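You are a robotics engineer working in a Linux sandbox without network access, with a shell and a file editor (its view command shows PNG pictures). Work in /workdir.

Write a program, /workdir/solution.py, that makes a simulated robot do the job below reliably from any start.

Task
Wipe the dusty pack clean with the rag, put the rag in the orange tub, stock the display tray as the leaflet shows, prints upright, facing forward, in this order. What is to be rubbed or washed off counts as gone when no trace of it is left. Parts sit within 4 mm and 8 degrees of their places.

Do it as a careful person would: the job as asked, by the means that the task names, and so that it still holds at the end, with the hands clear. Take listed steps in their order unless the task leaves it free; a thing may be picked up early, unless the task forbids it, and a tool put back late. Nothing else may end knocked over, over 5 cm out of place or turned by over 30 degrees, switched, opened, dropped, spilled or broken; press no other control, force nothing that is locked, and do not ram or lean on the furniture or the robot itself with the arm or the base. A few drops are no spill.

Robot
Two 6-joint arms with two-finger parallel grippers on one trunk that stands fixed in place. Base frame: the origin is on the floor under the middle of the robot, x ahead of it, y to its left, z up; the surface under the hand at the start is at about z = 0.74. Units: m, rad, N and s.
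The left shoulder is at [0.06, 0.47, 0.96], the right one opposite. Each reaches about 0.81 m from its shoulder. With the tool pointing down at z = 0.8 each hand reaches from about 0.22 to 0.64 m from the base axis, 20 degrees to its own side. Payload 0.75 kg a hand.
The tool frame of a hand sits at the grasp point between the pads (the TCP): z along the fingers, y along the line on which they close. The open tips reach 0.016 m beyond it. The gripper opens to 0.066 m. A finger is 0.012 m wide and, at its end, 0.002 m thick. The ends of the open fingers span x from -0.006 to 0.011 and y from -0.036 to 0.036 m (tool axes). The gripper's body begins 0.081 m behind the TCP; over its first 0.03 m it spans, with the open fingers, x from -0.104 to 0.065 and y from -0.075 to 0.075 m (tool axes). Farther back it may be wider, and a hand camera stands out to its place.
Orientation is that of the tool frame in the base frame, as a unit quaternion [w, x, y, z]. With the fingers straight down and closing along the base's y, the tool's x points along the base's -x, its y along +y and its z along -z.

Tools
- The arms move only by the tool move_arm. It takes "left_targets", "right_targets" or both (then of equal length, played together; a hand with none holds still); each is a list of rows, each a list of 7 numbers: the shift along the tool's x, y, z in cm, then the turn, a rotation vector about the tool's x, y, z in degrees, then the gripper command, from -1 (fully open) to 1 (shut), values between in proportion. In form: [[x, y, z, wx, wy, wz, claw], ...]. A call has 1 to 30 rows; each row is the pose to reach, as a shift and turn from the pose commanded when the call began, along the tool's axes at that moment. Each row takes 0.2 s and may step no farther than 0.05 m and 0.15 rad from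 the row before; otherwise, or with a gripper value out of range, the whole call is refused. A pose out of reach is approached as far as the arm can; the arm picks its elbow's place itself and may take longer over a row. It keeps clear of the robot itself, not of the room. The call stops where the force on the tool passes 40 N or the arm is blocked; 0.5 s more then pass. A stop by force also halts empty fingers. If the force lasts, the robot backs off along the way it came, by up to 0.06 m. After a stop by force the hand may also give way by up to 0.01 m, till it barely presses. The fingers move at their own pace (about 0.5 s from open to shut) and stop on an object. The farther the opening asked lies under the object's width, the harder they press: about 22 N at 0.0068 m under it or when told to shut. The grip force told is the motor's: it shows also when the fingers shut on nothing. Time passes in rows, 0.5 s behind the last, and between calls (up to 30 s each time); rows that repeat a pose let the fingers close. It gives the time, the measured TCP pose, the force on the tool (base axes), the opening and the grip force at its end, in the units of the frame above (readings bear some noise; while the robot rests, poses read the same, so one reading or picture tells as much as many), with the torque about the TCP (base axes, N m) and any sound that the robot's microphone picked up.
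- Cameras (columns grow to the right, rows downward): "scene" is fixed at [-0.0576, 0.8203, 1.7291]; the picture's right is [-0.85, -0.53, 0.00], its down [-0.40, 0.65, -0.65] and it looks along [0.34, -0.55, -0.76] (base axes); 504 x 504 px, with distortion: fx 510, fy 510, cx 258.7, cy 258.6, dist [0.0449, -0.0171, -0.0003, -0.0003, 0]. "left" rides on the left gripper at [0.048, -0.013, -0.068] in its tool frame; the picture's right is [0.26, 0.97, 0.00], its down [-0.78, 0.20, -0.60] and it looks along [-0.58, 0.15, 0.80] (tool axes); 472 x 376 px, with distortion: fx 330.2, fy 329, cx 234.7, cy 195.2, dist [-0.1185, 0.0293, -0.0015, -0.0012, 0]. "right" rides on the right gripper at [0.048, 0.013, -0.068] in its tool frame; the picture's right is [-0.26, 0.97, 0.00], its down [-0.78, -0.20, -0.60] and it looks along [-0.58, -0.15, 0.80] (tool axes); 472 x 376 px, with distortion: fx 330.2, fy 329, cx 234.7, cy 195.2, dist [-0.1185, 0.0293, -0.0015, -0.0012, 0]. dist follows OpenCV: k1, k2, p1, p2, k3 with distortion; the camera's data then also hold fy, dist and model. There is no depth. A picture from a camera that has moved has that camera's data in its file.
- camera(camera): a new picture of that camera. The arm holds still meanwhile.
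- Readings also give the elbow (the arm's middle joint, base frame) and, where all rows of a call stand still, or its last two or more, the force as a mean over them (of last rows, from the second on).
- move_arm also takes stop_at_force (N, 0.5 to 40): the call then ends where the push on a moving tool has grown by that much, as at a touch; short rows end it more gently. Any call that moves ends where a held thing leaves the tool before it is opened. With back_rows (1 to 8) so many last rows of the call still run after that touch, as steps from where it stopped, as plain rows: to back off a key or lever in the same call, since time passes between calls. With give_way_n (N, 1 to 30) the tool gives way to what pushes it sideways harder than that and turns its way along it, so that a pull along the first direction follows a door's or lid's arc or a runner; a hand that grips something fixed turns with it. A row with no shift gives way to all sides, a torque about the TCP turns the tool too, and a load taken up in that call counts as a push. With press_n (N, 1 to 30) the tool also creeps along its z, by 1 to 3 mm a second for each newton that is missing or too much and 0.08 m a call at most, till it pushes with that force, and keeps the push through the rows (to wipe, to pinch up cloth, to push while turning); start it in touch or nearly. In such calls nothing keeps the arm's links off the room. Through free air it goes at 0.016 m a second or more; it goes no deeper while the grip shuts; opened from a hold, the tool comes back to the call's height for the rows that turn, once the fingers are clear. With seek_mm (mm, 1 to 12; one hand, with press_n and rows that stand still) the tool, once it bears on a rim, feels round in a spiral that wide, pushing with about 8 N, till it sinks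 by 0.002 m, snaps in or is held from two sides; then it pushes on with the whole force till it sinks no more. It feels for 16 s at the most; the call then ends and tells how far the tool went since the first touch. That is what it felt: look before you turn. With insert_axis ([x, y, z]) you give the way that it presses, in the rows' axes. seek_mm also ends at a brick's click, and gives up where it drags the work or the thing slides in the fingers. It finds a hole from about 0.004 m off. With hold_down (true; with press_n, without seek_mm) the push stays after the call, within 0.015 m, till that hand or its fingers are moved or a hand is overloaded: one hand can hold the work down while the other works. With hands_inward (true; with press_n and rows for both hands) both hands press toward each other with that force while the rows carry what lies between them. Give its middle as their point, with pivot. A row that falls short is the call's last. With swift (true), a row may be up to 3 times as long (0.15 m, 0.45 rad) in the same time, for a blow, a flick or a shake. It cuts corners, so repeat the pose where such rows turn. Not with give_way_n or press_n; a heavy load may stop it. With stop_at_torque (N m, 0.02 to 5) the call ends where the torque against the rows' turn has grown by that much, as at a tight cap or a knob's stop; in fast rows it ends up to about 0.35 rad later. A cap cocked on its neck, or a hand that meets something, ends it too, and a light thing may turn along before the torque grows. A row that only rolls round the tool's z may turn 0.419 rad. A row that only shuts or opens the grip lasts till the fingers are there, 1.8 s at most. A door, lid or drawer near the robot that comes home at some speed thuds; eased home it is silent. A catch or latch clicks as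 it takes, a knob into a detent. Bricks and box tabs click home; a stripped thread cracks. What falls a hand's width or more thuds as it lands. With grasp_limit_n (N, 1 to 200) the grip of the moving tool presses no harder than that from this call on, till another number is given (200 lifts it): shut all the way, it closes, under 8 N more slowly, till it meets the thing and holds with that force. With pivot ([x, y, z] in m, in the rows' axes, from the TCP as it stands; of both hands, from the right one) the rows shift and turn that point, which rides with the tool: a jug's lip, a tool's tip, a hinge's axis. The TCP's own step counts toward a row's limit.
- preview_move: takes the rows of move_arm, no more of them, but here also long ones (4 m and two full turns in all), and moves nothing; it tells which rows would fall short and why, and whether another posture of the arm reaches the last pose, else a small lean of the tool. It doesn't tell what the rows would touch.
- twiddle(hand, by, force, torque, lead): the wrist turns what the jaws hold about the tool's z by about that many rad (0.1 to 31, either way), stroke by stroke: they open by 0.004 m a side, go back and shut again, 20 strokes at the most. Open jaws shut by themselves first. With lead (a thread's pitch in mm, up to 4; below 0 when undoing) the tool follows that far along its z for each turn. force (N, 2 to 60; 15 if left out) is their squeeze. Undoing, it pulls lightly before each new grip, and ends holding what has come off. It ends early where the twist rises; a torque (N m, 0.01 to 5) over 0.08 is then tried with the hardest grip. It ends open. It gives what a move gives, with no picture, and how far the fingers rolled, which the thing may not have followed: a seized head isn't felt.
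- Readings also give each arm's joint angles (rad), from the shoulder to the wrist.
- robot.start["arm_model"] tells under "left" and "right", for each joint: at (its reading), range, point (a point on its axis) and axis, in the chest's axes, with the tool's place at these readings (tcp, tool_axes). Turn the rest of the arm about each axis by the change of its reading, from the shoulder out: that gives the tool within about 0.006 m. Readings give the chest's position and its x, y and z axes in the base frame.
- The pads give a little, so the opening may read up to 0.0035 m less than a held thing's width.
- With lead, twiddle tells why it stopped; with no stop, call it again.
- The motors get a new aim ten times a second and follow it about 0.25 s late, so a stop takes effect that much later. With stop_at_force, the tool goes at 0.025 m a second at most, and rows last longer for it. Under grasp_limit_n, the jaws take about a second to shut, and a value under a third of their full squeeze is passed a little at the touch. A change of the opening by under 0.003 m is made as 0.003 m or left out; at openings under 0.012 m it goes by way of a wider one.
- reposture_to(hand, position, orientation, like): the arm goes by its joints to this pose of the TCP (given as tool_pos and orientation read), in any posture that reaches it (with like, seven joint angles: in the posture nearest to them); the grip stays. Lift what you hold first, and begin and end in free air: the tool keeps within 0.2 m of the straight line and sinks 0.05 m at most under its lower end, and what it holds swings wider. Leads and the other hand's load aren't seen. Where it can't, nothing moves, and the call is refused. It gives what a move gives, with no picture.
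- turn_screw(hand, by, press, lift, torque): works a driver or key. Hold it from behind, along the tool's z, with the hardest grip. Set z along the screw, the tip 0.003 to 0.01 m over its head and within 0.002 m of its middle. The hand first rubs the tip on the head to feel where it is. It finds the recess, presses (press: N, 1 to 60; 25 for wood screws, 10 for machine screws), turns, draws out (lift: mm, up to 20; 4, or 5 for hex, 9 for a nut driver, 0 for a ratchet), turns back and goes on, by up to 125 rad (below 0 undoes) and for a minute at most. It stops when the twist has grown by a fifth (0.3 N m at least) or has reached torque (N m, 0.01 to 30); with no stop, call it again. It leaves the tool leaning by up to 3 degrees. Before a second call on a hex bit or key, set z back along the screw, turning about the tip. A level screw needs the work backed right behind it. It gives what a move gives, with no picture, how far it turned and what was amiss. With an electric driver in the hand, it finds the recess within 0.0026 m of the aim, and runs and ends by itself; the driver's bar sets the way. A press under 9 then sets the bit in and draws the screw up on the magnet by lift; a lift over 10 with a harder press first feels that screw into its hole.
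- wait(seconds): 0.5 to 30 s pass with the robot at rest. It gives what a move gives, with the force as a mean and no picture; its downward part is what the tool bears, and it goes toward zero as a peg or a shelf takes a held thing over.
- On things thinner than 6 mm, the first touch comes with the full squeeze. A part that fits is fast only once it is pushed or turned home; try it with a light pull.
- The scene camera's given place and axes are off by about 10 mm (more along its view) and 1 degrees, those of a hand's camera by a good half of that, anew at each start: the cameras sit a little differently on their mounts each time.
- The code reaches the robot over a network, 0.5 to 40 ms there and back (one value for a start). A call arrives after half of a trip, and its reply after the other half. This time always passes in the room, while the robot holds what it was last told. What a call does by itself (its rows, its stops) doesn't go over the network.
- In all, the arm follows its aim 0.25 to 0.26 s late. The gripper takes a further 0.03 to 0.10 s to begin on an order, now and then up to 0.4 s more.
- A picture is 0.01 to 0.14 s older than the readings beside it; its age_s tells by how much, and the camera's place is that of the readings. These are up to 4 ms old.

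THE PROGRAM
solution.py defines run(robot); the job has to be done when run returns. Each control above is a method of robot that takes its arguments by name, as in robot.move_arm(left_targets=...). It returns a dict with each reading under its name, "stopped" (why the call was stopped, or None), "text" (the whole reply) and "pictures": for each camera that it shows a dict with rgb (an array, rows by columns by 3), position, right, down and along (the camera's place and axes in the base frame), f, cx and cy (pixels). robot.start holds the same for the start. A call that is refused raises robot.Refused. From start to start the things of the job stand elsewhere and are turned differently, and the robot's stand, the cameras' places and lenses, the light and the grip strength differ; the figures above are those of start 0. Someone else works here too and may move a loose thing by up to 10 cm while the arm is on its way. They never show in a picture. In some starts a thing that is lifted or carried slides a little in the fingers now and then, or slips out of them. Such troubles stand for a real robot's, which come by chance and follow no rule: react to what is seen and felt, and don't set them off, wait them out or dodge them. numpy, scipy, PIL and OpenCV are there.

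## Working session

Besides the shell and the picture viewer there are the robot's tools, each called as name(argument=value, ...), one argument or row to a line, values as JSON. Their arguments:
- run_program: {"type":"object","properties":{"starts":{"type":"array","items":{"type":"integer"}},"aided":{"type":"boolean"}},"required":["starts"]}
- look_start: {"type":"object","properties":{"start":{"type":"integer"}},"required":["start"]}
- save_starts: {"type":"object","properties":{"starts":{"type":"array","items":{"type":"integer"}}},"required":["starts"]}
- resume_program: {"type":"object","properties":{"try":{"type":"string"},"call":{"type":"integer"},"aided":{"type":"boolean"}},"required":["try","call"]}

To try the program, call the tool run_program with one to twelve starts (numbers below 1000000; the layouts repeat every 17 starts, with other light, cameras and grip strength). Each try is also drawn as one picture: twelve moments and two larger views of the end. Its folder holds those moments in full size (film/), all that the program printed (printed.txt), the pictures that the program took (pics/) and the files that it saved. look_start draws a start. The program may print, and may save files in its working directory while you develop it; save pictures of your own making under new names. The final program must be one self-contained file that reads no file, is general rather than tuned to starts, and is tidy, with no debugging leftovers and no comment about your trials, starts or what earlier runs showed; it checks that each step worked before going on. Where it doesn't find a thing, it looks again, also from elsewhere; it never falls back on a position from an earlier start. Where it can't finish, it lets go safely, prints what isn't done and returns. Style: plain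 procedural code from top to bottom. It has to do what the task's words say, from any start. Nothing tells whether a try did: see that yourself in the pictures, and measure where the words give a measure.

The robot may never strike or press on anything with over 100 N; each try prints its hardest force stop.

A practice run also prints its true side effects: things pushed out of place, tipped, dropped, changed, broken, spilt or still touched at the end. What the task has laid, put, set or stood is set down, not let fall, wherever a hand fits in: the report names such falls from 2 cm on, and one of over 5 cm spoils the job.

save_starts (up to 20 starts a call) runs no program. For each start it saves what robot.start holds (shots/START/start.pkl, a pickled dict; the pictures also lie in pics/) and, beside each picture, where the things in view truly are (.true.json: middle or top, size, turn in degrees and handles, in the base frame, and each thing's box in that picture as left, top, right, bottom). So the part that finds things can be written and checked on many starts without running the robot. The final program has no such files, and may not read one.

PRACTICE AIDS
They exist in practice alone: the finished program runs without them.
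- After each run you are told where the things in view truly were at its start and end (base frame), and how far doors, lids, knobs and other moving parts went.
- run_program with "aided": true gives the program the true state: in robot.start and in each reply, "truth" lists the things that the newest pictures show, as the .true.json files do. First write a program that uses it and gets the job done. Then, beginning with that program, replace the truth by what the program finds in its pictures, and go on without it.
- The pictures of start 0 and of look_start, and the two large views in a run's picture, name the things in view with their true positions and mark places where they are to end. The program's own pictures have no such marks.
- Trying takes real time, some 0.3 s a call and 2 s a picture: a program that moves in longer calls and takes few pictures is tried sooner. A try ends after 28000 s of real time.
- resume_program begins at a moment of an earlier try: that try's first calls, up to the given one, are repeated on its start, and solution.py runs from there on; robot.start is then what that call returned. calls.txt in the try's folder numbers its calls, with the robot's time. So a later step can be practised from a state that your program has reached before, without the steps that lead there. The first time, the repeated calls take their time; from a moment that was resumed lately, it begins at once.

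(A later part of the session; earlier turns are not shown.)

```bash
cd /workdir && ls -la . src dev tmp && wc -l src/*
```

```text
.:
total 108
drwxr-xr-x  9 agent agent  4096 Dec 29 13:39 .
drwxr-xr-x 22 root  root   4096 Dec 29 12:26 ..
drwxr-xr-x  2 agent agent  4096 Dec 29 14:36 dev
-rwxr-xr-x  1 agent agent   122 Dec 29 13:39 mk.sh
-rw-r--r--  1 agent agent   696 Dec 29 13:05 mont.py
drwxr-xr-x  2 agent agent  4096 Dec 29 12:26 pics
drwxr-xr-x 19 agent agent  4096 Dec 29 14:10 runs
drwxr-xr-x 19 agent agent  4096 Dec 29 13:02 shots
-rw-r--r--  1 agent agent 59178 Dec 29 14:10 solution.py
drwxr-xr-x  2 agent agent  4096 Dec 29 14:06 src
drwxr-xr-x  3 agent agent  4096 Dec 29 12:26 start0
drwxr-xr-x  2 agent agent  4096 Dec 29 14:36 tmp

dev:
total 64
drwxr-xr-x 2 agent agent 4096 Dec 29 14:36 .
drwxr-xr-x 9 agent agent 4096 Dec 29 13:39 ..
-rw-r--r-- 1 agent agent 2985 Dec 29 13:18 base.py
-rw-r--r-- 1 agent agent 3575 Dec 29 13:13 bundle.py
-rw-r--r-- 1 agent agent 4883 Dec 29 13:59 dv.py
-rw-r--r-- 1 agent agent 1579 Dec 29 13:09 e1.py
-rw-r--r-- 1 agent agent 1676 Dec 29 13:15 e2.py
-rw-r--r-- 1 agent agent  740 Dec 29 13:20 e3.py
-rw-r--r-- 1 agent agent 1911 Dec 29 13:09 expl.py
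-rw-r--r-- 1 agent agent 4655 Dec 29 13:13 fit0.py
-rw-r--r-- 1 agent agent 1256 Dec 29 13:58 hook.py
-rw-r--r-- 1 agent agent  417 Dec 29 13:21 layouts.py
-rw-r--r-- 1 agent agent  205 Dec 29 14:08 load.py
-rw-r--r-- 1 agent agent  658 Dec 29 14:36 world.py

src:
total 72
drwxr-xr-x 2 agent agent  4096 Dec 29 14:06 .
drwxr-xr-x 9 agent agent  4096 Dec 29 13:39 ..
-rw-r--r-- 1 agent agent  5101 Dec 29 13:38 s1_geom.py
-rw-r--r-- 1 agent agent  6171 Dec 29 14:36 s2_shapes.py
-rw-r--r-- 1 agent agent 17910 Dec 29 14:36 s3_est.py
-rw-r--r-- 1 agent agent 11541 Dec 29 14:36 s4_motion.py
-rw-r--r-- 1 agent agent  7481 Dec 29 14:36 s5_find.py
-rw-r--r-- 1 agent agent  2989 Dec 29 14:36 s6_grip.py
-rw-r--r-- 1 agent agent  2710 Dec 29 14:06 s7_wipe.py

tmp:
total 605732
drwxr-xr-x 2 agent agent      4096 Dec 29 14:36 .
drwxr-xr-x 9 agent agent      4096 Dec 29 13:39 ..
-rw-r--r-- 1 agent agent   1703895 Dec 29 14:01 b.png
-rw-r--r-- 1 agent agent   3103634 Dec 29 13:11 c.png
-rw-r--r-- 1 agent agent      1882 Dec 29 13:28 e4.py
-rw-r--r-- 1 agent agent      2951 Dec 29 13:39 e5.py
-rw-r--r-- 1 agent agent      1058 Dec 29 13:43 e6.py
-rw-r--r-- 1 agent agent      1319 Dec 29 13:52 e7.py
-rw-r--r-- 1 agent agent       261 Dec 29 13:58 e8.py
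-rw-r--r-- 1 agent agent      2000 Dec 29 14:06 e9.py
-rw-r--r-- 1 agent agent       612 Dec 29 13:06 kin.py
-rw-r--r-- 1 agent agent       322 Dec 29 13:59 ls.py
-rw-r--r-- 1 agent agent   3422880 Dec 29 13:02 m0.png
-rw-r--r-- 1 agent agent   2998642 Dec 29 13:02 m1.png
-rw-r--r-- 1 agent agent       547 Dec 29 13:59 ov.py
-rw-r--r-- 1 agent agent      1571 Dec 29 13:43 pre.py
-rw-r--r-- 1 agent agent     40392 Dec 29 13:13 rackposes.pkl
-rw-r--r-- 1 agent agent   1619942 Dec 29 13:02 s0.png
-rw-r--r-- 1 agent agent       520 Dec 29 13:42 sh.py
-rw-r--r-- 1 agent agent       526 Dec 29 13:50 sh2.py
-rw-r--r-- 1 agent agent       711 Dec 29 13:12 t1.py
-rw-r--r-- 1 agent agent      1048 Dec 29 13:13 t2.py
-rw-r--r-- 1 agent agent      1092 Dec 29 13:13 t3.py
-rw-r--r-- 1 agent agent      1881 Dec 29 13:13 t4.py
-rw-r--r-- 1 agent agent      1187 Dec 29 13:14 t5.py
-rw-r--r-- 1 agent agent      2909 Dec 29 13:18 t6.py
-rw-r--r-- 1 agent agent      1477 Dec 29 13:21 t7.py
-rw-r--r-- 1 agent agent     75932 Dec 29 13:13 trayposes.pkl
-rw-r--r-- 1 agent agent      1101 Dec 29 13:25 u1.py
-rw-r--r-- 1 agent agent      1426 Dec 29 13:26 u2.py
-rw-r--r-- 1 agent agent       645 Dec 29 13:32 u3.py
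-rw-r--r-- 1 agent agent      1534 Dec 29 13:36 u4.py
-rw-r--r-- 1 agent agent       934 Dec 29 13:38 u5.py
-rw-r--r-- 1 agent agent      1111 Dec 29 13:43 u6.py
-rw-r--r-- 1 agent agent      1533 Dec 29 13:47 u7.py
-rw-r--r-- 1 agent agent      1332 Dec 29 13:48 u8.py
-rw-r--r-- 1 agent agent      1632 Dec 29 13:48 u9.py
-rw-r--r-- 1 agent agent 607111341 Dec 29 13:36 v004.pkl
-rw-r--r-- 1 agent agent       693 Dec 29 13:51 v1.py
-rw-r--r-- 1 agent agent       863 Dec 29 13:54 v2.py
-rw-r--r-- 1 agent agent      1198 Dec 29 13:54 v3.py
-rw-r--r-- 1 agent agent      1205 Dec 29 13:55 v4.py
-rw-r--r-- 1 agent agent       914 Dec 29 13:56 v5.py
-rw-r--r-- 1 agent agent       922 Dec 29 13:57 v6.py
-rw-r--r-- 1 agent agent       661 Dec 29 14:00 v7.py
-rw-r--r-- 1 agent agent       434 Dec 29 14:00 v8.py
-rw-r--r-- 1 agent agent       399 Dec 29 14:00 v9.py
-rw-r--r-- 1 agent agent       553 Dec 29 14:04 w1.py
-rw-r--r-- 1 agent agent       905 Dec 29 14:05 w2.py
-rw-r--r-- 1 agent agent      1409 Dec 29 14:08 w3.py
-rw-r--r-- 1 agent agent       833 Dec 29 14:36 w4.py
  172 src/s1_geom.py
  122 src/s2_shapes.py
  381 src/s3_est.py
  264 src/s4_motion.py
  175 src/s5_find.py
   73 src/s6_grip.py
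   56 src/s7_wipe.py
 1243 total
```

```bash
cd /workdir && cat src/s1_geom.py src/s2_shapes.py
```

```text
"""Wipe the dusty pack, put the rag in the tub and stock the display tray.

The left arm wipes and takes the packs out of their carton. The right arm sets the
racks, takes each pack over in mid-air, and plugs in the sign and the tickets.
One Kalman filter holds the errors of both arms and of the cameras together with the
poses of all things; every picture corrects it by the outlines and prints it shows.

A thing's own frame has x to its right, y to its back and z up. Units: m, rad, N, s.
"""
from types import SimpleNamespace

import cv2
import numpy as np
from numpy.linalg import inv, norm
from scipy.spatial import ConvexHull
from scipy.spatial.distance import cdist

S = SimpleNamespace()
TABLE = 0.74
DEG = np.pi / 180
SIDE = {"left": 1, "right": -1}
OTHER = {"left": "right", "right": "left"}


class Trouble(Exception):
    """A step did not work."""


# ---------------------------------------------------------------- geometry

def turn(w):
    return cv2.Rodrigues(np.array(w, float))[0]


def turn_of(R):
    return cv2.Rodrigues(np.ascontiguousarray(R[:3, :3]))[0].ravel()


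def pose(p=(0, 0, 0), R=None):
    M = np.eye(4)
    M[:3, 3] = p
    if R is not None:
        M[:3, :3] = R[:3, :3]
    return M


def shift(x=0.0, y=0.0, z=0.0):
    return pose((x, y, z))


def rx(a):
    return pose(R=turn((a, 0, 0)))


def ry(a):
    return pose(R=turn((0, a, 0)))


def rz(a):
    return pose(R=turn((0, 0, a)))


def nudge(d):
    return pose(d[:3], turn(d[3:]))


def nudge_of(M):
    return np.r_[M[:3, 3], turn_of(M)]


def apply(M, X):
    return np.asarray(X, float) @ M[:3, :3].T + M[:3, 3]


def adjoint(M):
    R, (x, y, z) = M[:3, :3], M[:3, 3]
    A = np.zeros((6, 6))
    A[:3, :3] = A[3:, 3:] = R
    A[:3, 3:] = np.array([[0, -z, y], [z, 0, -x], [-y, x, 0]]) @ R
    return A


def wrap(a):
    return (a + np.pi) % (2 * np.pi) - np.pi


def unit(v):
    return v / (norm(v, axis=-1, keepdims=True) + 1e-12)


def ramp(v, low, high):
    return np.clip((v - low) / (high - low), 0, 1).astype(np.float32)


def on_table(x, y, yaw):
    return shift(x, y, TABLE) @ rz(yaw)


def yaw_of(M):
    return np.arctan2(M[1, 0], M[0, 0])


def between(A, B, share):
    """The pose that share of the way from A to B."""
    return A @ nudge(share * nudge_of(inv(A) @ B))


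def from_quaternion(q):
    v = np.array(q[1:], float)
    return turn(unit(v) * 2 * np.arctan2(norm(v), q[0]))


def to_quaternion(M):
    R = M[:3, :3]
    skew = np.array([R[2, 1] - R[1, 2], R[0, 2] - R[2, 0], R[1, 0] - R[0, 1]])
    K = np.block([[np.trace(R), skew], [skew[:, None], R + R.T - np.trace(R) * np.eye(3)]])
    return np.linalg.eigh(K)[1][:, -1].tolist()


# ---------------------------------------------------------------- the arms' kinematics

SHOULDER = {hand: np.array([0.06, 0.47 * side, 0.96]) for hand, side in SIDE.items()}
UPPER_ARM, FOREARM, HAND = np.array([0.0595, 0, 0.3]), 0.3, 0.1998
LOWEST = np.array([-3.05, -1.81, 0.035, -3.05, -1.83, -3.05])
HIGHEST = np.array([3.05, 1.22, 3.1, 3.05, 2.19, 3.05])
DOWN = np.diag([-1.0, 1, -1, 1])


def chain(hand, q):
    """The tool's pose, and a point on each joint's axis with its direction."""
    links = {2: UPPER_ARM, 4: np.array([0, 0, FOREARM])}
    p, R, points, axes = SHOULDER[hand], np.eye(3), [], []
    for k in range(6):
        if k in links:
            p = p + R @ links[k]
        axis = np.array((0, 0, -SIDE[hand]) if k in (0, 3, 5) else (0, 1, 0), float)
        points.append(p)
        axes.append(R @ axis)
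        R = R @ turn(axis * q[k])
    return pose(p + HAND * R[:, 2], R), np.array(points), np.array(axes)


def solve(hand, M, near=None):
    """Joint angles for a tool pose, elbow up; None where the wrist is too far."""
    w = M[:3, 3] - HAND * M[:3, 2] - SHOULDER[hand]
    upper, kink = norm(UPPER_ARM), np.arctan2(UPPER_ARM[0], UPPER_ARM[2])
    c = (w @ w - upper ** 2 - FOREARM ** 2) / (2 * upper * FOREARM)
    if abs(c) > 1:
        return None
    bend, heading, s = np.arccos(c), np.arctan2(w[1], w[0]), -SIDE[hand]
    lift = (np.arctan2(np.hypot(w[0], w[1]), w[2]) - kink
            - np.arctan2(FOREARM * np.sin(bend), upper + FOREARM * c))
    W = (turn((0, 0, heading)) @ turn((0, lift + bend + kink, 0))).T @ M[:3, :3]
    q = np.array([s * heading, lift, bend + kink, s * np.arctan2(W[1, 2], W[0, 2]),
                  np.arccos(np.clip(W[2, 2], -1, 1)), s * np.arctan2(W[2, 1], -W[2, 0])])
    flipped = np.r_[q[:3], wrap(q[3] + np.pi), -q[4], wrap(q[5] + np.pi)]
    if near is not None and abs(flipped - near).sum() < abs(q - near).sum():
        return flipped
    return q


def gravity_torques(hand, q):
    """What the weight of the links puts on each joint, N m."""
    M, points, axes = chain(hand, q)
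    masses = ((0.8, (points[1] + points[2]) / 2, 2), (0.9, (points[2] + points[4]) / 2, 3),
              (0.75, apply(M, (-0.01, 0, -0.125)), 6))
    torques = np.zeros(6)
    for mass, centre, joints in masses:
        d = centre - points[:joints]
        torques[:joints] -= 9.81 * mass * (d[:, 1] * axes[:joints, 0] - d[:, 0] * axes[:joints, 1])
    return torques


# ---------------------------------------------------------------- shapes, as convex parts in mm

def box(x0, x1, y0, y1, z0, z1):
    return [(x, y, z) for x in (x0, x1) for y in (y0, y1) for z in (z0, z1)]


def rounded(a, b, r, z):
    return [(sx * (a - r + r * np.cos(t)), sy * (b - r + r * np.sin(t)), z)
            for sx in (-1, 1) for sy in (-1, 1) for t in np.linspace(0, np.pi / 2, 4)]


def planes_of(parts):
    planes = [np.unique(ConvexHull(part).equations.round(7), axis=0) for part in parts]
    most = max(len(p) for p in planes)
    return np.array([np.vstack([p] + [p[:1]] * (most - len(p))) for p in planes])


def shape(colour, outlined, plain=(), step=4.0, **traits):
    """A shape whose outlined parts have that colour; plain parts only hide and block.

    A search looks for the sought parts: strict is what a gap in their colour costs, apart what
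    that colour round them costs. The arms keep clear of the solid parts; the hiding parts hide other things."""
    traits = {"sought": outlined, "strict": 1.0, "apart": 1.0, "front_only": False, "slack": 0,
              "solid": [*outlined, *plain], "hiding": [*outlined, *plain], **traits}
    outlined, plain, sought, solid, hiding = (
        [np.array(part, float) / 1000 for part in parts]
        for parts in (outlined, plain, traits.pop("sought"), traits.pop("solid"), traits.pop("hiding")))
    points, along, face1, face2 = edge_samples(outlined, step / 1000)
    corners = np.vstack(solid)
    middle = (corners.min(0) + corners.max(0)) / 2
    return SimpleNamespace(colour=colour, outlined=outlined, planes=planes_of(outlined + plain), sought=sought,
                           points=points, along=along, face1=face1, face2=face2, solid=planes_of(solid),
                           hiding=planes_of(hiding), middle=middle, radius=norm(corners - middle, axis=1).max(),
                           skin=np.vstack([corners, edge_samples(solid, 0.015)[0]]), **traits)


def edge_samples(parts, step):
    """Points along the parts' edges, with each edge's direction and the normals of its two faces."""
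    samples = []
    for corners in parts:
        hull = ConvexHull(corners)
        for face, (triangle, neighbours) in enumerate(zip(hull.simplices, hull.neighbors)):
            for k, other in enumerate(neighbours):
                n1, n2 = hull.equations[face, :3], hull.equations[other, :3]
                a, b = corners[triangle[k - 1]], corners[triangle[k - 2]]
                count = round(norm(b - a) / step)
                if other > face and n1 @ n2 < 0.9999:
                    samples += [(a + (b - a) * (i + 0.5) / count, unit(b - a), n1, n2) for i in range(count)]
    return np.reshape(samples, (-1, 4, 3)).transpose(1, 0, 2)


def finger_parts(side):
    def section(z):
        t = (16 - z) / 46
        return [(x, side * y, z) for x in (-1.5 - 16 * t, 8.6 + 9.3 * t) for y in (4.3 * t, 1.6 + 20 * t)]
    return [section(16) + section(-24)], [section(-24) + section(-62)]


def rack_parts(x=0):
    parts = [box(x - 48, x + 48, -86, 85.5, 0, 2), box(x - 48, x - 46.5, -79, 79, 0, 33),
             box(x + 46.5, x + 48, -79, 79, 0, 33)]
    profile = ((-4.5, 0), (6.6, 0), (-4.5, 10), (5.4, 47), (19.2, 47), (10.2, 54.3), (16.8, 54.3))
    for fin in range(5):
        parts.append([(x + dx, 36 * fin - 81.4 + y, z) for dx in (-44.3, 44.3) for y, z in profile])
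    return parts


SOCKETS = {"purple ticket": (-52, -112.6), "blue ticket": (52, -112.6), "sign": (0, 112.6)}


def walls(a, b, thick, height):
    return [box(*sorted((s * a, s * (a - thick))), -b, b, 0, height) for s in (-1, 1)] + [
        box(-a, a, *sorted((s * b, s * (b - thick))), 0, height) for s in (-1, 1)]


def tray_shape():
    rim = rounded(121.5, 107.5, 13, 47.2) + rounded(121.5, 107.5, 13, 52.5) + rounded(118.5, 104.5, 10, 55)
    sockets = [box(x - 12.2, x + 12.2, y - 4.5, y + 4.5, 30.6, 54.6) for x, y in SOCKETS.values()]
    body = rounded(103, 87.8, 4, 0) + rounded(113, 97.8, 7, 48)
    return shape("grey", [rim] + sockets, [body], apart=3, solid=walls(121.5, 107.5, 11, 55) + sockets,
                 hiding=walls(121.5, 107.5, 10, 55))


def tub_shape():
    body = rounded(73, 73, 14, 0) + rounded(77.5, 77.5, 17.7, 5) + rounded(79.2, 79.2, 17.7, 37)
    return shape("orange", [body], solid=walls(79, 79, 3, 37))


def pack_shape():
    """A pillow pack, known by the stripes on its two seals and the band across its front."""
    prints = []
    for z, wave in ((58.8, (-1.2, 0.6, -0.1, 1.6, 1.3, 0.3)), (-58.8, (-0.9,) * 6)):
        for k, y in enumerate(wave):
            prints.append([(13.87 * k - 31.9 + dx - 0.564 * dz, y + dy, z + dz)
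                           for dx in (-3.9, 3.9) for dy in (-0.3, 0.3) for dz in (-3.9, 3.9)])
    band = ((-43, -1.9), (-30, -6.3), (-15, -6.1), (15, -6.1), (30, -6.3), (43, -1.9))
    for ends in zip(band, band[1:]):
        prints.append([(x, y + dy, z + x / 8) for x, y in ends for dy in (0, 0.5) for z in (-16.9, 9.2)])
    crackers = [(r * np.cos(t), y, r * np.sin(t)) for t in np.arange(10) * np.pi / 5
                for r, y in ((42, -1), (42, 3), (27, -5.5), (30, 7))]
    pillow = box(-43, 43, -1, 1, -62, 62) + box(-28, 28, -9, 9, -38, 38)
    return shape("print", prints, [crackers], 5, sought=prints[:6], strict=0.3,
                 front_only=True, slack=0.0006, solid=[pillow])


def card_shape(colour, half_width, bottom, top):
    """A sign or a ticket: a plate on a flat stem."""
    return shape(colour, [box(-half_width, half_width, -1.5, 1.5, bottom, top), box(-9, 9, -1.5, 1.5, 0, bottom)],
                 step=3, strict=0.3, slack=0.0008)


def leaflet_shape():
    sheet = [(x, y + dy, z) for x in (-210, 210) for dy in (0, 2) for y, z in ((0, 0), (134, 265))]
    return shape("white", [sheet], step=12, strict=0.4, solid=[sheet + box(-210, 210, 130, 134, 0, 2)])


def stand_shape():
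    """The robot's own stand and the feet of its arms, in the base frame."""
    feet = [[(60 + 78 * np.cos(t), y + 78 * np.sin(t), z) for t in np.arange(8) * np.pi / 4 for z in (835, 990)]
            for y in (-470, 470)]
    return shape(None, [], [box(-200, 172, -620, 620, 600, 835)] + feet)
```

```bash
cd /workdir && cat src/s3_est.py
```

```text
# ---------------------------------------------------------------- what is known of arms and things

def enter(name, parent, M, spread, form=None):
    """Put a frame at M in its parent, with that spread in its 3 shifts and 3 turns."""
    if name not in S.things:
        size = len(S.x)
        S.things[name] = SimpleNamespace(at=slice(size, size + 6), form=form, arm=None)
        S.x, S.P = np.pad(S.x, (0, 6)), np.pad(S.P, (0, 6))
    thing = S.things[name]
    thing.parent, thing.pose, thing.known = parent, M, True
    S.x[thing.at] = S.P[thing.at, :] = S.P[:, thing.at] = 0
    loosen(name, spread)


def loosen(name, spread):
    at = S.things[name].at
    S.P[at, at] += np.diag(np.square(spread))


def spread_of(shifts, degrees):
    return np.r_[np.broadcast_to(shifts, 3), np.broadcast_to(degrees, 3) * DEG]


def flat(distance, degrees):
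    return spread_of((distance, distance, 0), (0, 0, degrees))


def frame(name):
    """Pose of a frame, and how it twists in the room with each state of the filter."""
    if name is None:
        return np.eye(4), np.zeros((6, len(S.x)))
    thing = S.things[name]
    M, J = frame(thing.parent)
    if thing.arm:
        flex = S.things[thing.arm + " flex"].at
        tool, points, axes = chain(thing.arm, S.q[thing.arm] + joint_errors(thing.arm, S.load[thing.arm]))
        axes = axes @ M[:3, :3].T
        J[:, thing.at] = np.vstack([np.cross(apply(M, points), axes).T, axes.T])
        J[:, flex] = J[:, thing.at] * S.load[thing.arm]
        return M @ tool, J
    M = M @ thing.pose @ nudge(S.x[thing.at])
    J[:, thing.at] = adjoint(M)
    return M, J


def where(name, within=None):
    return frame(name)[0] if within is None else inv(frame(within)[0]) @ frame(name)[0]


def joint_errors(hand, load):
    return S.x[S.things[hand + " joints"].at] + S.x[S.things[hand + " flex"].at] * load


def doubt(name, within):
    """Spread of a thing's pose against another frame, in the thing's own axes."""
    M, J = frame(name)
    J = adjoint(inv(M)) @ (J - frame(within)[1])
    return np.sqrt(np.maximum(np.diag(J @ S.P @ J.T), 0))


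def hand_to(name, parent, spread):
    """From now on the thing rides with another frame."""
    (M, J), (N, K), thing = frame(name), frame(parent), S.things[name]
    F = np.eye(len(S.x))
    F[thing.at] = adjoint(inv(M)) @ (J - K)
    S.P = F @ S.P @ F.T
    thing.parent, thing.pose, S.x[thing.at] = parent, inv(N) @ M, 0
    loosen(name, spread)


def rides_with(name, root):
    return name is not None and (name == root or rides_with(S.things[name].parent, root))


def family(root):
    return [name for name, thing in S.things.items() if thing.form and thing.known and rides_with(name, root)]


def note_arm(hand, tool):
    """Take in where the motors say the tool is; part of its error fades as the arm moves."""
    q = solve(hand, tool, S.q[hand])
    if q is not None:
        at, keep = S.things[hand].at, np.exp(-abs(q - S.q[hand]).sum() / 1.0)
        S.x[at] *= keep
        S.P[at, :] *= keep
        S.P[:, at] *= keep
        loosen(hand, spread_of(0.0004, 0.1) * np.sqrt(1 - keep ** 2))
        S.q[hand], S.load[hand] = q, gravity_torques(hand, q)


def note_reply(reply):
    S.reply = reply
    for hand in SIDE:
        note_arm(hand, read_tool(reply, hand))
        S.opening[hand] = reply[hand + "_opening"]
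        for side in (-1, 1):
            S.things[f"{hand} finger {side}"].pose = shift(y=side * S.opening[hand] / 2)


def read_tool(reply, hand):
    return pose(reply[hand + "_tool_pos"], from_quaternion(reply[hand + "_orientation"]))


def read_camera(picture):
    u, _, v = np.linalg.svd(np.array([picture["right"], picture["down"], picture["along"]]).T)
    return pose(picture["position"], u @ v)


def begin(robot):
    start = robot.start
    S.robot, S.things, S.x, S.P = robot, {}, np.zeros(0), np.zeros((0, 0))
    S.cast = dict.fromkeys(("scene", *SIDE), (0, 0))
    S.q, S.load, S.opening, S.mount, S.floor = {}, {}, {}, {}, TABLE
    S.goal, S.aim, S.heading, S.trim, S.grip, S.adrift = {}, {}, {}, {}, dict.fromkeys(SIDE, 0.066), set()
    enter("stand", None, np.eye(4), np.zeros(6), stand_shape())
    enter("scene camera", None, read_camera(start["pictures"]["scene"]), spread_of((0.01, 0.01, 0.02), 1))
    for hand in SIDE:
        S.q[hand] = np.delete(start[hand + "_joint angles"], 2)
        S.mount[hand] = inv(read_tool(start, hand)) @ read_camera(start["pictures"][hand])
        enter(hand + " base", None, np.eye(4), spread_of(0.005, 0.25))
        enter(hand + " flex", None, np.eye(4), np.array([0, 1.5, 1.5, 5, 5, 0]) / 1000)
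        enter(hand + " joints", hand + " base", np.eye(4), np.array([1, 1, 1, 3, 3, 3]) * DEG)
        S.things[hand + " joints"].arm = hand
        enter(hand, hand + " joints", np.eye(4), spread_of(0.0004, 0.1))
        enter(hand + " camera", hand, S.mount[hand], spread_of((0.004, 0.004, 0.008), 0.5))
        for side in (-1, 1):
            enter(f"{hand} finger {side}", hand, np.eye(4), np.zeros(6), shape("black", *finger_parts(side), step=2))
    note_reply(start)


# ---------------------------------------------------------------- pictures

def view_of(camera, picture):
    """A picture with its lens and, for each colour, how much every pixel has of it."""
    rgb = picture["rgb"].astype(np.float32)
    soft = cv2.GaussianBlur(rgb, (0, 0), 0.7)
    logs = np.log(soft + 6)
    blue, green = logs[..., 2] - logs[..., 0], logs[..., 1] - (logs[..., 0] + logs[..., 2]) / 2
    bright = soft.max(2)
    wood = (abs(blue + 0.52) < 0.2) & (abs(green - 0.075) < 0.06) & (bright > 110)
    if wood.mean() > 0.05:
        S.cast[camera] = np.median(blue[wood]) + 0.5, np.median(green[wood]) - 0.075
    blue, green = blue - S.cast[camera][0], green - S.cast[camera][1]
    colours = {
        "black": ramp(bright, 95, 45),
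        "grey": ramp(blue, -0.15, 0.0) * ramp(blue, 0.6, 0.45) * ramp(abs(green - 0.04), 0.14, 0.1) * ramp(bright, 70, 100),
        "white": ramp(abs(blue + 0.07), 0.2, 0.13) * ramp(abs(green), 0.14, 0.08) * ramp(bright, 90, 120),
        "blue": ramp(blue - np.interp(bright, (30, 50, 95, 135), (0.5, 0, 0, 0.6)), -0.22, 0.08) * ramp(green, -0.15, -0.05),
        "cool": ramp(blue, -0.36, -0.14) * ramp(bright, 35, 55),
        "purple": ramp(green, -0.1, -0.3) * ramp(blue, -0.45, -0.2),
        "red": np.maximum(ramp(green, -0.12, -0.3), ramp(green, 0.25, 0.35)) * ramp(blue, -0.4, -0.7),
        "orange": ramp(blue, -0.62, -0.8) * ramp(green, -0.25, -0.15) * ramp(green, 0.1, 0.05),
        "green": ramp(green, 0.09, 0.16) * ramp(abs(blue + 0.05), 0.35, 0.25) * ramp(bright, 60, 90),
    }
    colours["red"] = cv2.morphologyEx(colours["red"], cv2.MORPH_CLOSE, np.ones((7, 7), np.uint8))
    colours["print"] = np.maximum(ramp(blue, 0.28, 0.55) * ramp(green, -0.1, 0.05), colours["purple"])
    robot = ramp(bright, 95, 75) * ramp(abs(blue), 0.35, 0.25) * ramp(abs(green), 0.16, 0.1)
    return SimpleNamespace(camera=camera + " camera", picture=picture, rgb=rgb, colours=colours, robot=robot,
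                           light=cv2.GaussianBlur((rgb / 255) ** 2.2, (0, 0), 0.7), size=np.array(rgb.shape[1::-1]))


def snap(camera):
    picture = S.robot.camera(camera=camera)["pictures"][camera]
    if camera in SIDE:
        note_arm(camera, read_camera(picture) @ inv(S.mount[camera]))
    return view_of(camera, picture)


def pixels(view, X):
    """Where points, given in the camera's frame, show; far outside if they do not."""
    p = view.picture
    x, y = np.moveaxis(X[..., :2] / np.maximum(X[..., 2:], 0.005), -1, 0)
    x, y = np.clip(x, -1.5, 1.5), np.clip(y, -1.5, 1.5)
    r = np.minimum(x * x + y * y, 1.5)
    k1, k2, p1, p2, k3 = p.get("dist", np.zeros(5))
    gain = 1 + r * (k1 + r * (k2 + r * k3))
    return np.stack([p["f"] * (x * gain + 2 * p1 * x * y + p2 * (r + 2 * x * x)) + p["cx"],
                     p.get("fy", p["f"]) * (y * gain + p1 * (r + 2 * y * y) + 2 * p2 * x * y) + p["cy"]], -1)


def in_picture(view, uv, margin=0):
    return ((uv >= margin) & (uv <= view.size - 1 - margin)).all(-1)


def sample(image, uv):
    return cv2.remap(image, uv.astype(np.float32), None, cv2.INTER_LINEAR, borderMode=cv2.BORDER_REPLICATE)


def first_hits(planes, eye, rays):
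    """For each ray, at what multiple of it the first of the convex parts is met."""
    gap = -(planes[..., :3] @ eye + planes[..., 3])
    rate = (rays @ planes[..., :3].reshape(-1, 3).T).reshape(len(rays), *gap.shape) + 1e-12
    t = gap / rate
    enters, leaves = np.where(rate < 0, t, -np.inf).max(2), np.where(rate > 0, t, np.inf).min(2)
    return np.where((enters < leaves) & (leaves > 0), enters, np.inf).min(1)


def hidden(view, X, skip=()):
    """Which points of the room the known things hide from the camera."""
    eye = where(view.camera)[:3, 3]
    rays, covered = X - eye, np.zeros(len(X), bool)
    for name in family_of_all():
        if name not in skip:
            M, form = where(name), S.things[name].form
            near = norm(np.cross(unit(rays), apply(M, form.middle) - eye), axis=1) < form.radius
            if near.any():
                reach = first_hits(form.hiding, apply(inv(M), eye), rays[near] @ M[:3, :3])
                covered[near] |= reach < 1 - 0.001 / norm(rays[near], axis=1)
    return covered


def family_of_all():
    return [name for name, thing in S.things.items() if thing.form and thing.known]


def outline(view, name):
    """The samples of a thing's outline that should show, with their outward directions."""
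    form, M, C = S.things[name].form, where(name), where(view.camera)
    eye = apply(inv(M), C[:3, 3])
    rays = form.points - eye
    keep = ((form.face1 * rays).sum(1) < 0) != ((form.face2 * rays).sum(1) < 0)
    keep &= in_picture(view, pixels(view, apply(inv(C) @ M, form.points)), 3)
    if form.front_only:
        keep &= unit(rays)[:, 1] > 0.15
    index = np.nonzero(keep)[0]
    rays, far = rays[index], norm(rays[index], axis=1)
    out = unit(np.cross(form.along[index], rays))
    out *= np.sign((out * (form.face1 + form.face2)[index]).sum(1))[:, None]
    keep = first_hits(form.planes, eye, rays) > 1 - 0.0004 / far
    for angle in (0.002, 0.008):
        keep &= np.isinf(first_hits(form.planes[:len(form.outlined)], eye, rays + out * far[:, None] * angle))
    index, out, far = index[keep], out[keep], far[keep, None]
    keep = np.ones(len(index), bool)
    for angle in (-0.008, 0.008):
        keep &= ~hidden(view, apply(M, form.points[index] + out * far * angle), [name])
    return form.points[index[keep]], form.along[index[keep]], out[keep]


def find_edges(view, name, samples, span):
    """Look along each sample's normal for the rim of the thing's colour.

    Gives the normals, how far out the rim lies in pixels, and how clear it is."""
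    points, along, out = samples
    to_camera = where(name, view.camera)
    uv, ahead, beside = pixels(view, apply(to_camera, [points, points + along * 1e-4, points + out * 1e-4]))
    normal = unit((ahead - uv)[:, ::-1] * (1, -1))
    normal *= np.sign((normal * (beside - uv)).sum(1))[:, None]
    steps = np.arange(-span - 3, span + 3.1, 0.5)
    line = uv[:, None] + steps[:, None] * normal[:, None]
    has, light = sample(view.colours[S.things[name].form.colour], line), sample(view.light, line)
    slope = norm(light[:, 7:-5] - light[:, 5:-7], axis=2) + 1e-6
    drop = np.clip(np.maximum(has[:, :-12], has[:, 3:-9]) - np.minimum(has[:, 12:], has[:, 9:-3]), 0, 1)
    if span <= 3:
        contrast = slope / (norm(light[:, 6:-6], axis=2) + 0.03)
        drop = np.maximum(drop, 0.5 * has[:, 2:-10] * ramp(contrast, 0.05, 0.12))
    drop *= in_picture(view, line[:, 6:-6], 2)
    steps, row = steps[6:-6], np.arange(len(uv))[:, None]
    best = (drop ** 2 * np.sqrt(slope / slope.max(1, keepdims=True)) * np.exp(-0.5 * (steps / span) ** 2)).argmax(1)
    clear, best = drop[row[:, 0], best], best.astype(float)
    for _ in range(2):
        around = np.clip(best.round().astype(int)[:, None] + np.arange(-3, 4), 0, len(steps) - 1)
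        weight = (slope[row, around] / slope[row, around].max(1, keepdims=True)) ** 3
        best = (weight * around).sum(1) / weight.sum(1)
    return normal, steps[0] + best / 2, np.where(clear > 0.3, clear, 0)


def adjust(view, names, spans):
    """Correct the filter so that the outlines of these things lie on the picture's edges.

    Gives how surprising the correction was, as a squared number of spreads."""
    before, size = S.x.copy(), len(S.x)
    for k, span in enumerate(spans):
        if k == 0 or (span != spans[k - 1] and spans[k - 1] > 4):
            samples = {name: outline(view, name) for name in names}
        C, K = frame(view.camera)
        H, pull = np.zeros((size, size)), np.zeros(size)
        for name in names:
            if len(samples[name][0]):
                M, J = frame(name)
                normal, offset, clear = find_edges(view, name, samples[name], span)
                X = apply(inv(C) @ M, samples[name][0])
                slope = np.c_[normal, -(normal * X[:, :2]).sum(1) / X[:, 2]] * view.picture["f"] / X[:, 2:]
                slope = slope @ (inv(M) @ C)[:3, :3].T
                rows = np.c_[slope, np.cross(samples[name][0], slope)]
                noise = max(0.7, span / 4)
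                weight = clear / noise ** 2 / (1 + (offset / noise) ** 2)
                h, g = rows.T @ (rows * weight[:, None]), rows.T @ (weight * offset)
                floor = inv(np.eye(6) + h @ np.diag(spread_of(0.0001, 0.05) ** 2))
                J = adjoint(inv(M)) @ (J - K)
                H += J.T @ floor @ h @ J
                pull += J.T @ floor @ g
        gain = inv(np.eye(size) + H @ S.P)
        force = gain @ (pull + H @ (S.x - before))
        S.x = before + S.P @ force
    S.P = S.P @ gain
    S.P = (S.P + S.P.T) / 2
    return force @ (S.x - before)


def agreement(view, names):
    """How many outline samples of these things should show, and the share that does."""
    fits = [np.zeros(0)]
    for name in names:
        samples = outline(view, name)
        if len(samples[0]):
            _, offset, clear = find_edges(view, name, samples, 3)
            slack = S.things[name].form.slack * view.picture["f"] / norm(where(name, view.camera)[:3, 3])
            fits.append((clear > 0) & (abs(offset) < 1.2 + slack))
    fits = np.concatenate(fits)
    return len(fits), fits.sum() / max(len(fits), 1)


def remember():
    return S.x.copy(), S.P.copy(), {name: dict(vars(thing)) for name, thing in S.things.items()}


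def restore(memory):
    S.x, S.P = memory[0].copy(), memory[1].copy()
    for name, fields in memory[2].items():
        vars(S.things[name]).update(fields)


def spans_for(view, members):
    """Search widths in pixels, from what is in doubt down to the finest."""
    widest = 0
    for name in members:
        spread, form = doubt(name, view.camera), S.things[name].form
        far = max(norm(apply(where(name, view.camera), form.middle)), 0.08)
        lever = norm(form.middle) + form.radius / 2
        widest = max(widest, 2.5 * (spread[:3].max() + lever * spread[3:].max()) * view.picture["f"] / far)
    return [span for span in (40, 40, 28, 20, 14, 10, 10, 7, 5, 5) if span < widest + 3] + [3, 3, 3]


def lock_on(view, name, members, least, spans=None):
    """Fit the members' outlines, and keep the result only if the picture bears it out."""
    memory = remember()
    surprise = adjust(view, members, spans or spans_for(view, members))
    count, share = agreement(view, members)
    if count >= least and share >= 0.7 and surprise < 30 + 3 * len(members):
        return count * share
    restore(memory)
    return 0


def search(view, name, members, reach, yaws, cell):
    """The best places and yaws of a standing thing, by the colours of its members' silhouettes."""
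    root, C = where(name), where(view.camera)
    eye, steps, found = C[:3, 3], np.round(np.broadcast_to(reach, 2) / cell).astype(int), []
    upright = on_table(*root[:2, 3], 0)
    layers = []
    for member in members:
        form, inside = S.things[member].form, where(member, name)
        corners = [apply(inside, part) for part in form.sought]
        height = TABLE + np.vstack(corners)[:, 2].mean()
        half = int((1.15 * norm(np.vstack(corners)[:, :2], axis=1).max() + 0.04) / cell)
        gx, gy = np.meshgrid(*(np.arange(-n - half, n + half + 1) * cell for n in steps), indexing="ij")
        X = np.stack([gx + root[0, 3], gy + root[1, 3], np.full(gx.shape, height)], -1)
        uv = pixels(view, apply(inv(C), X))
        has = sample(view.colours[form.colour], uv) * in_picture(view, uv)
        lacks = (1 - has) * (1 - sample(view.robot, uv)) * in_picture(view, uv)
        layers.append((corners, height, half, has.astype(np.float32), (has - form.strict * lacks).astype(np.float32)))
    for yaw in yaws:
        score = 0
        for corners, height, half, has, evidence in layers:
            mask = np.zeros((2 * half + 1, 2 * half + 1), np.uint8)
            for part in corners:
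                rays = apply(upright @ rz(yaw), part) - eye
                spots = (eye + rays * (height - eye[2]) / np.minimum(rays[:, 2:], -0.02) - root[:3, 3]) / cell + half
                cv2.fillConvexPoly(mask, cv2.convexHull((spots[:, 1::-1] * 16).astype(np.int32)), 1, shift=4)
            ring = cv2.dilate(mask, np.ones((7, 7), np.uint8)) - cv2.dilate(mask, np.ones((3, 3), np.uint8))
            score += (cv2.matchTemplate(evidence, mask.astype(np.float32), cv2.TM_CCORR)
                      - form.apart * cv2.matchTemplate(has, ring.astype(np.float32), cv2.TM_CCORR)) / max(mask.sum(), 1)
        spot = np.unravel_index(score.argmax(), score.shape)
        found.append((score.max() / len(layers), *(root[:2, 3] + (np.array(spot) - steps) * cell), yaw))
    return sorted(found, reverse=True)


def fingers(hand):
    return [f"{hand} finger {side}" for side in (-1, 1)]
```

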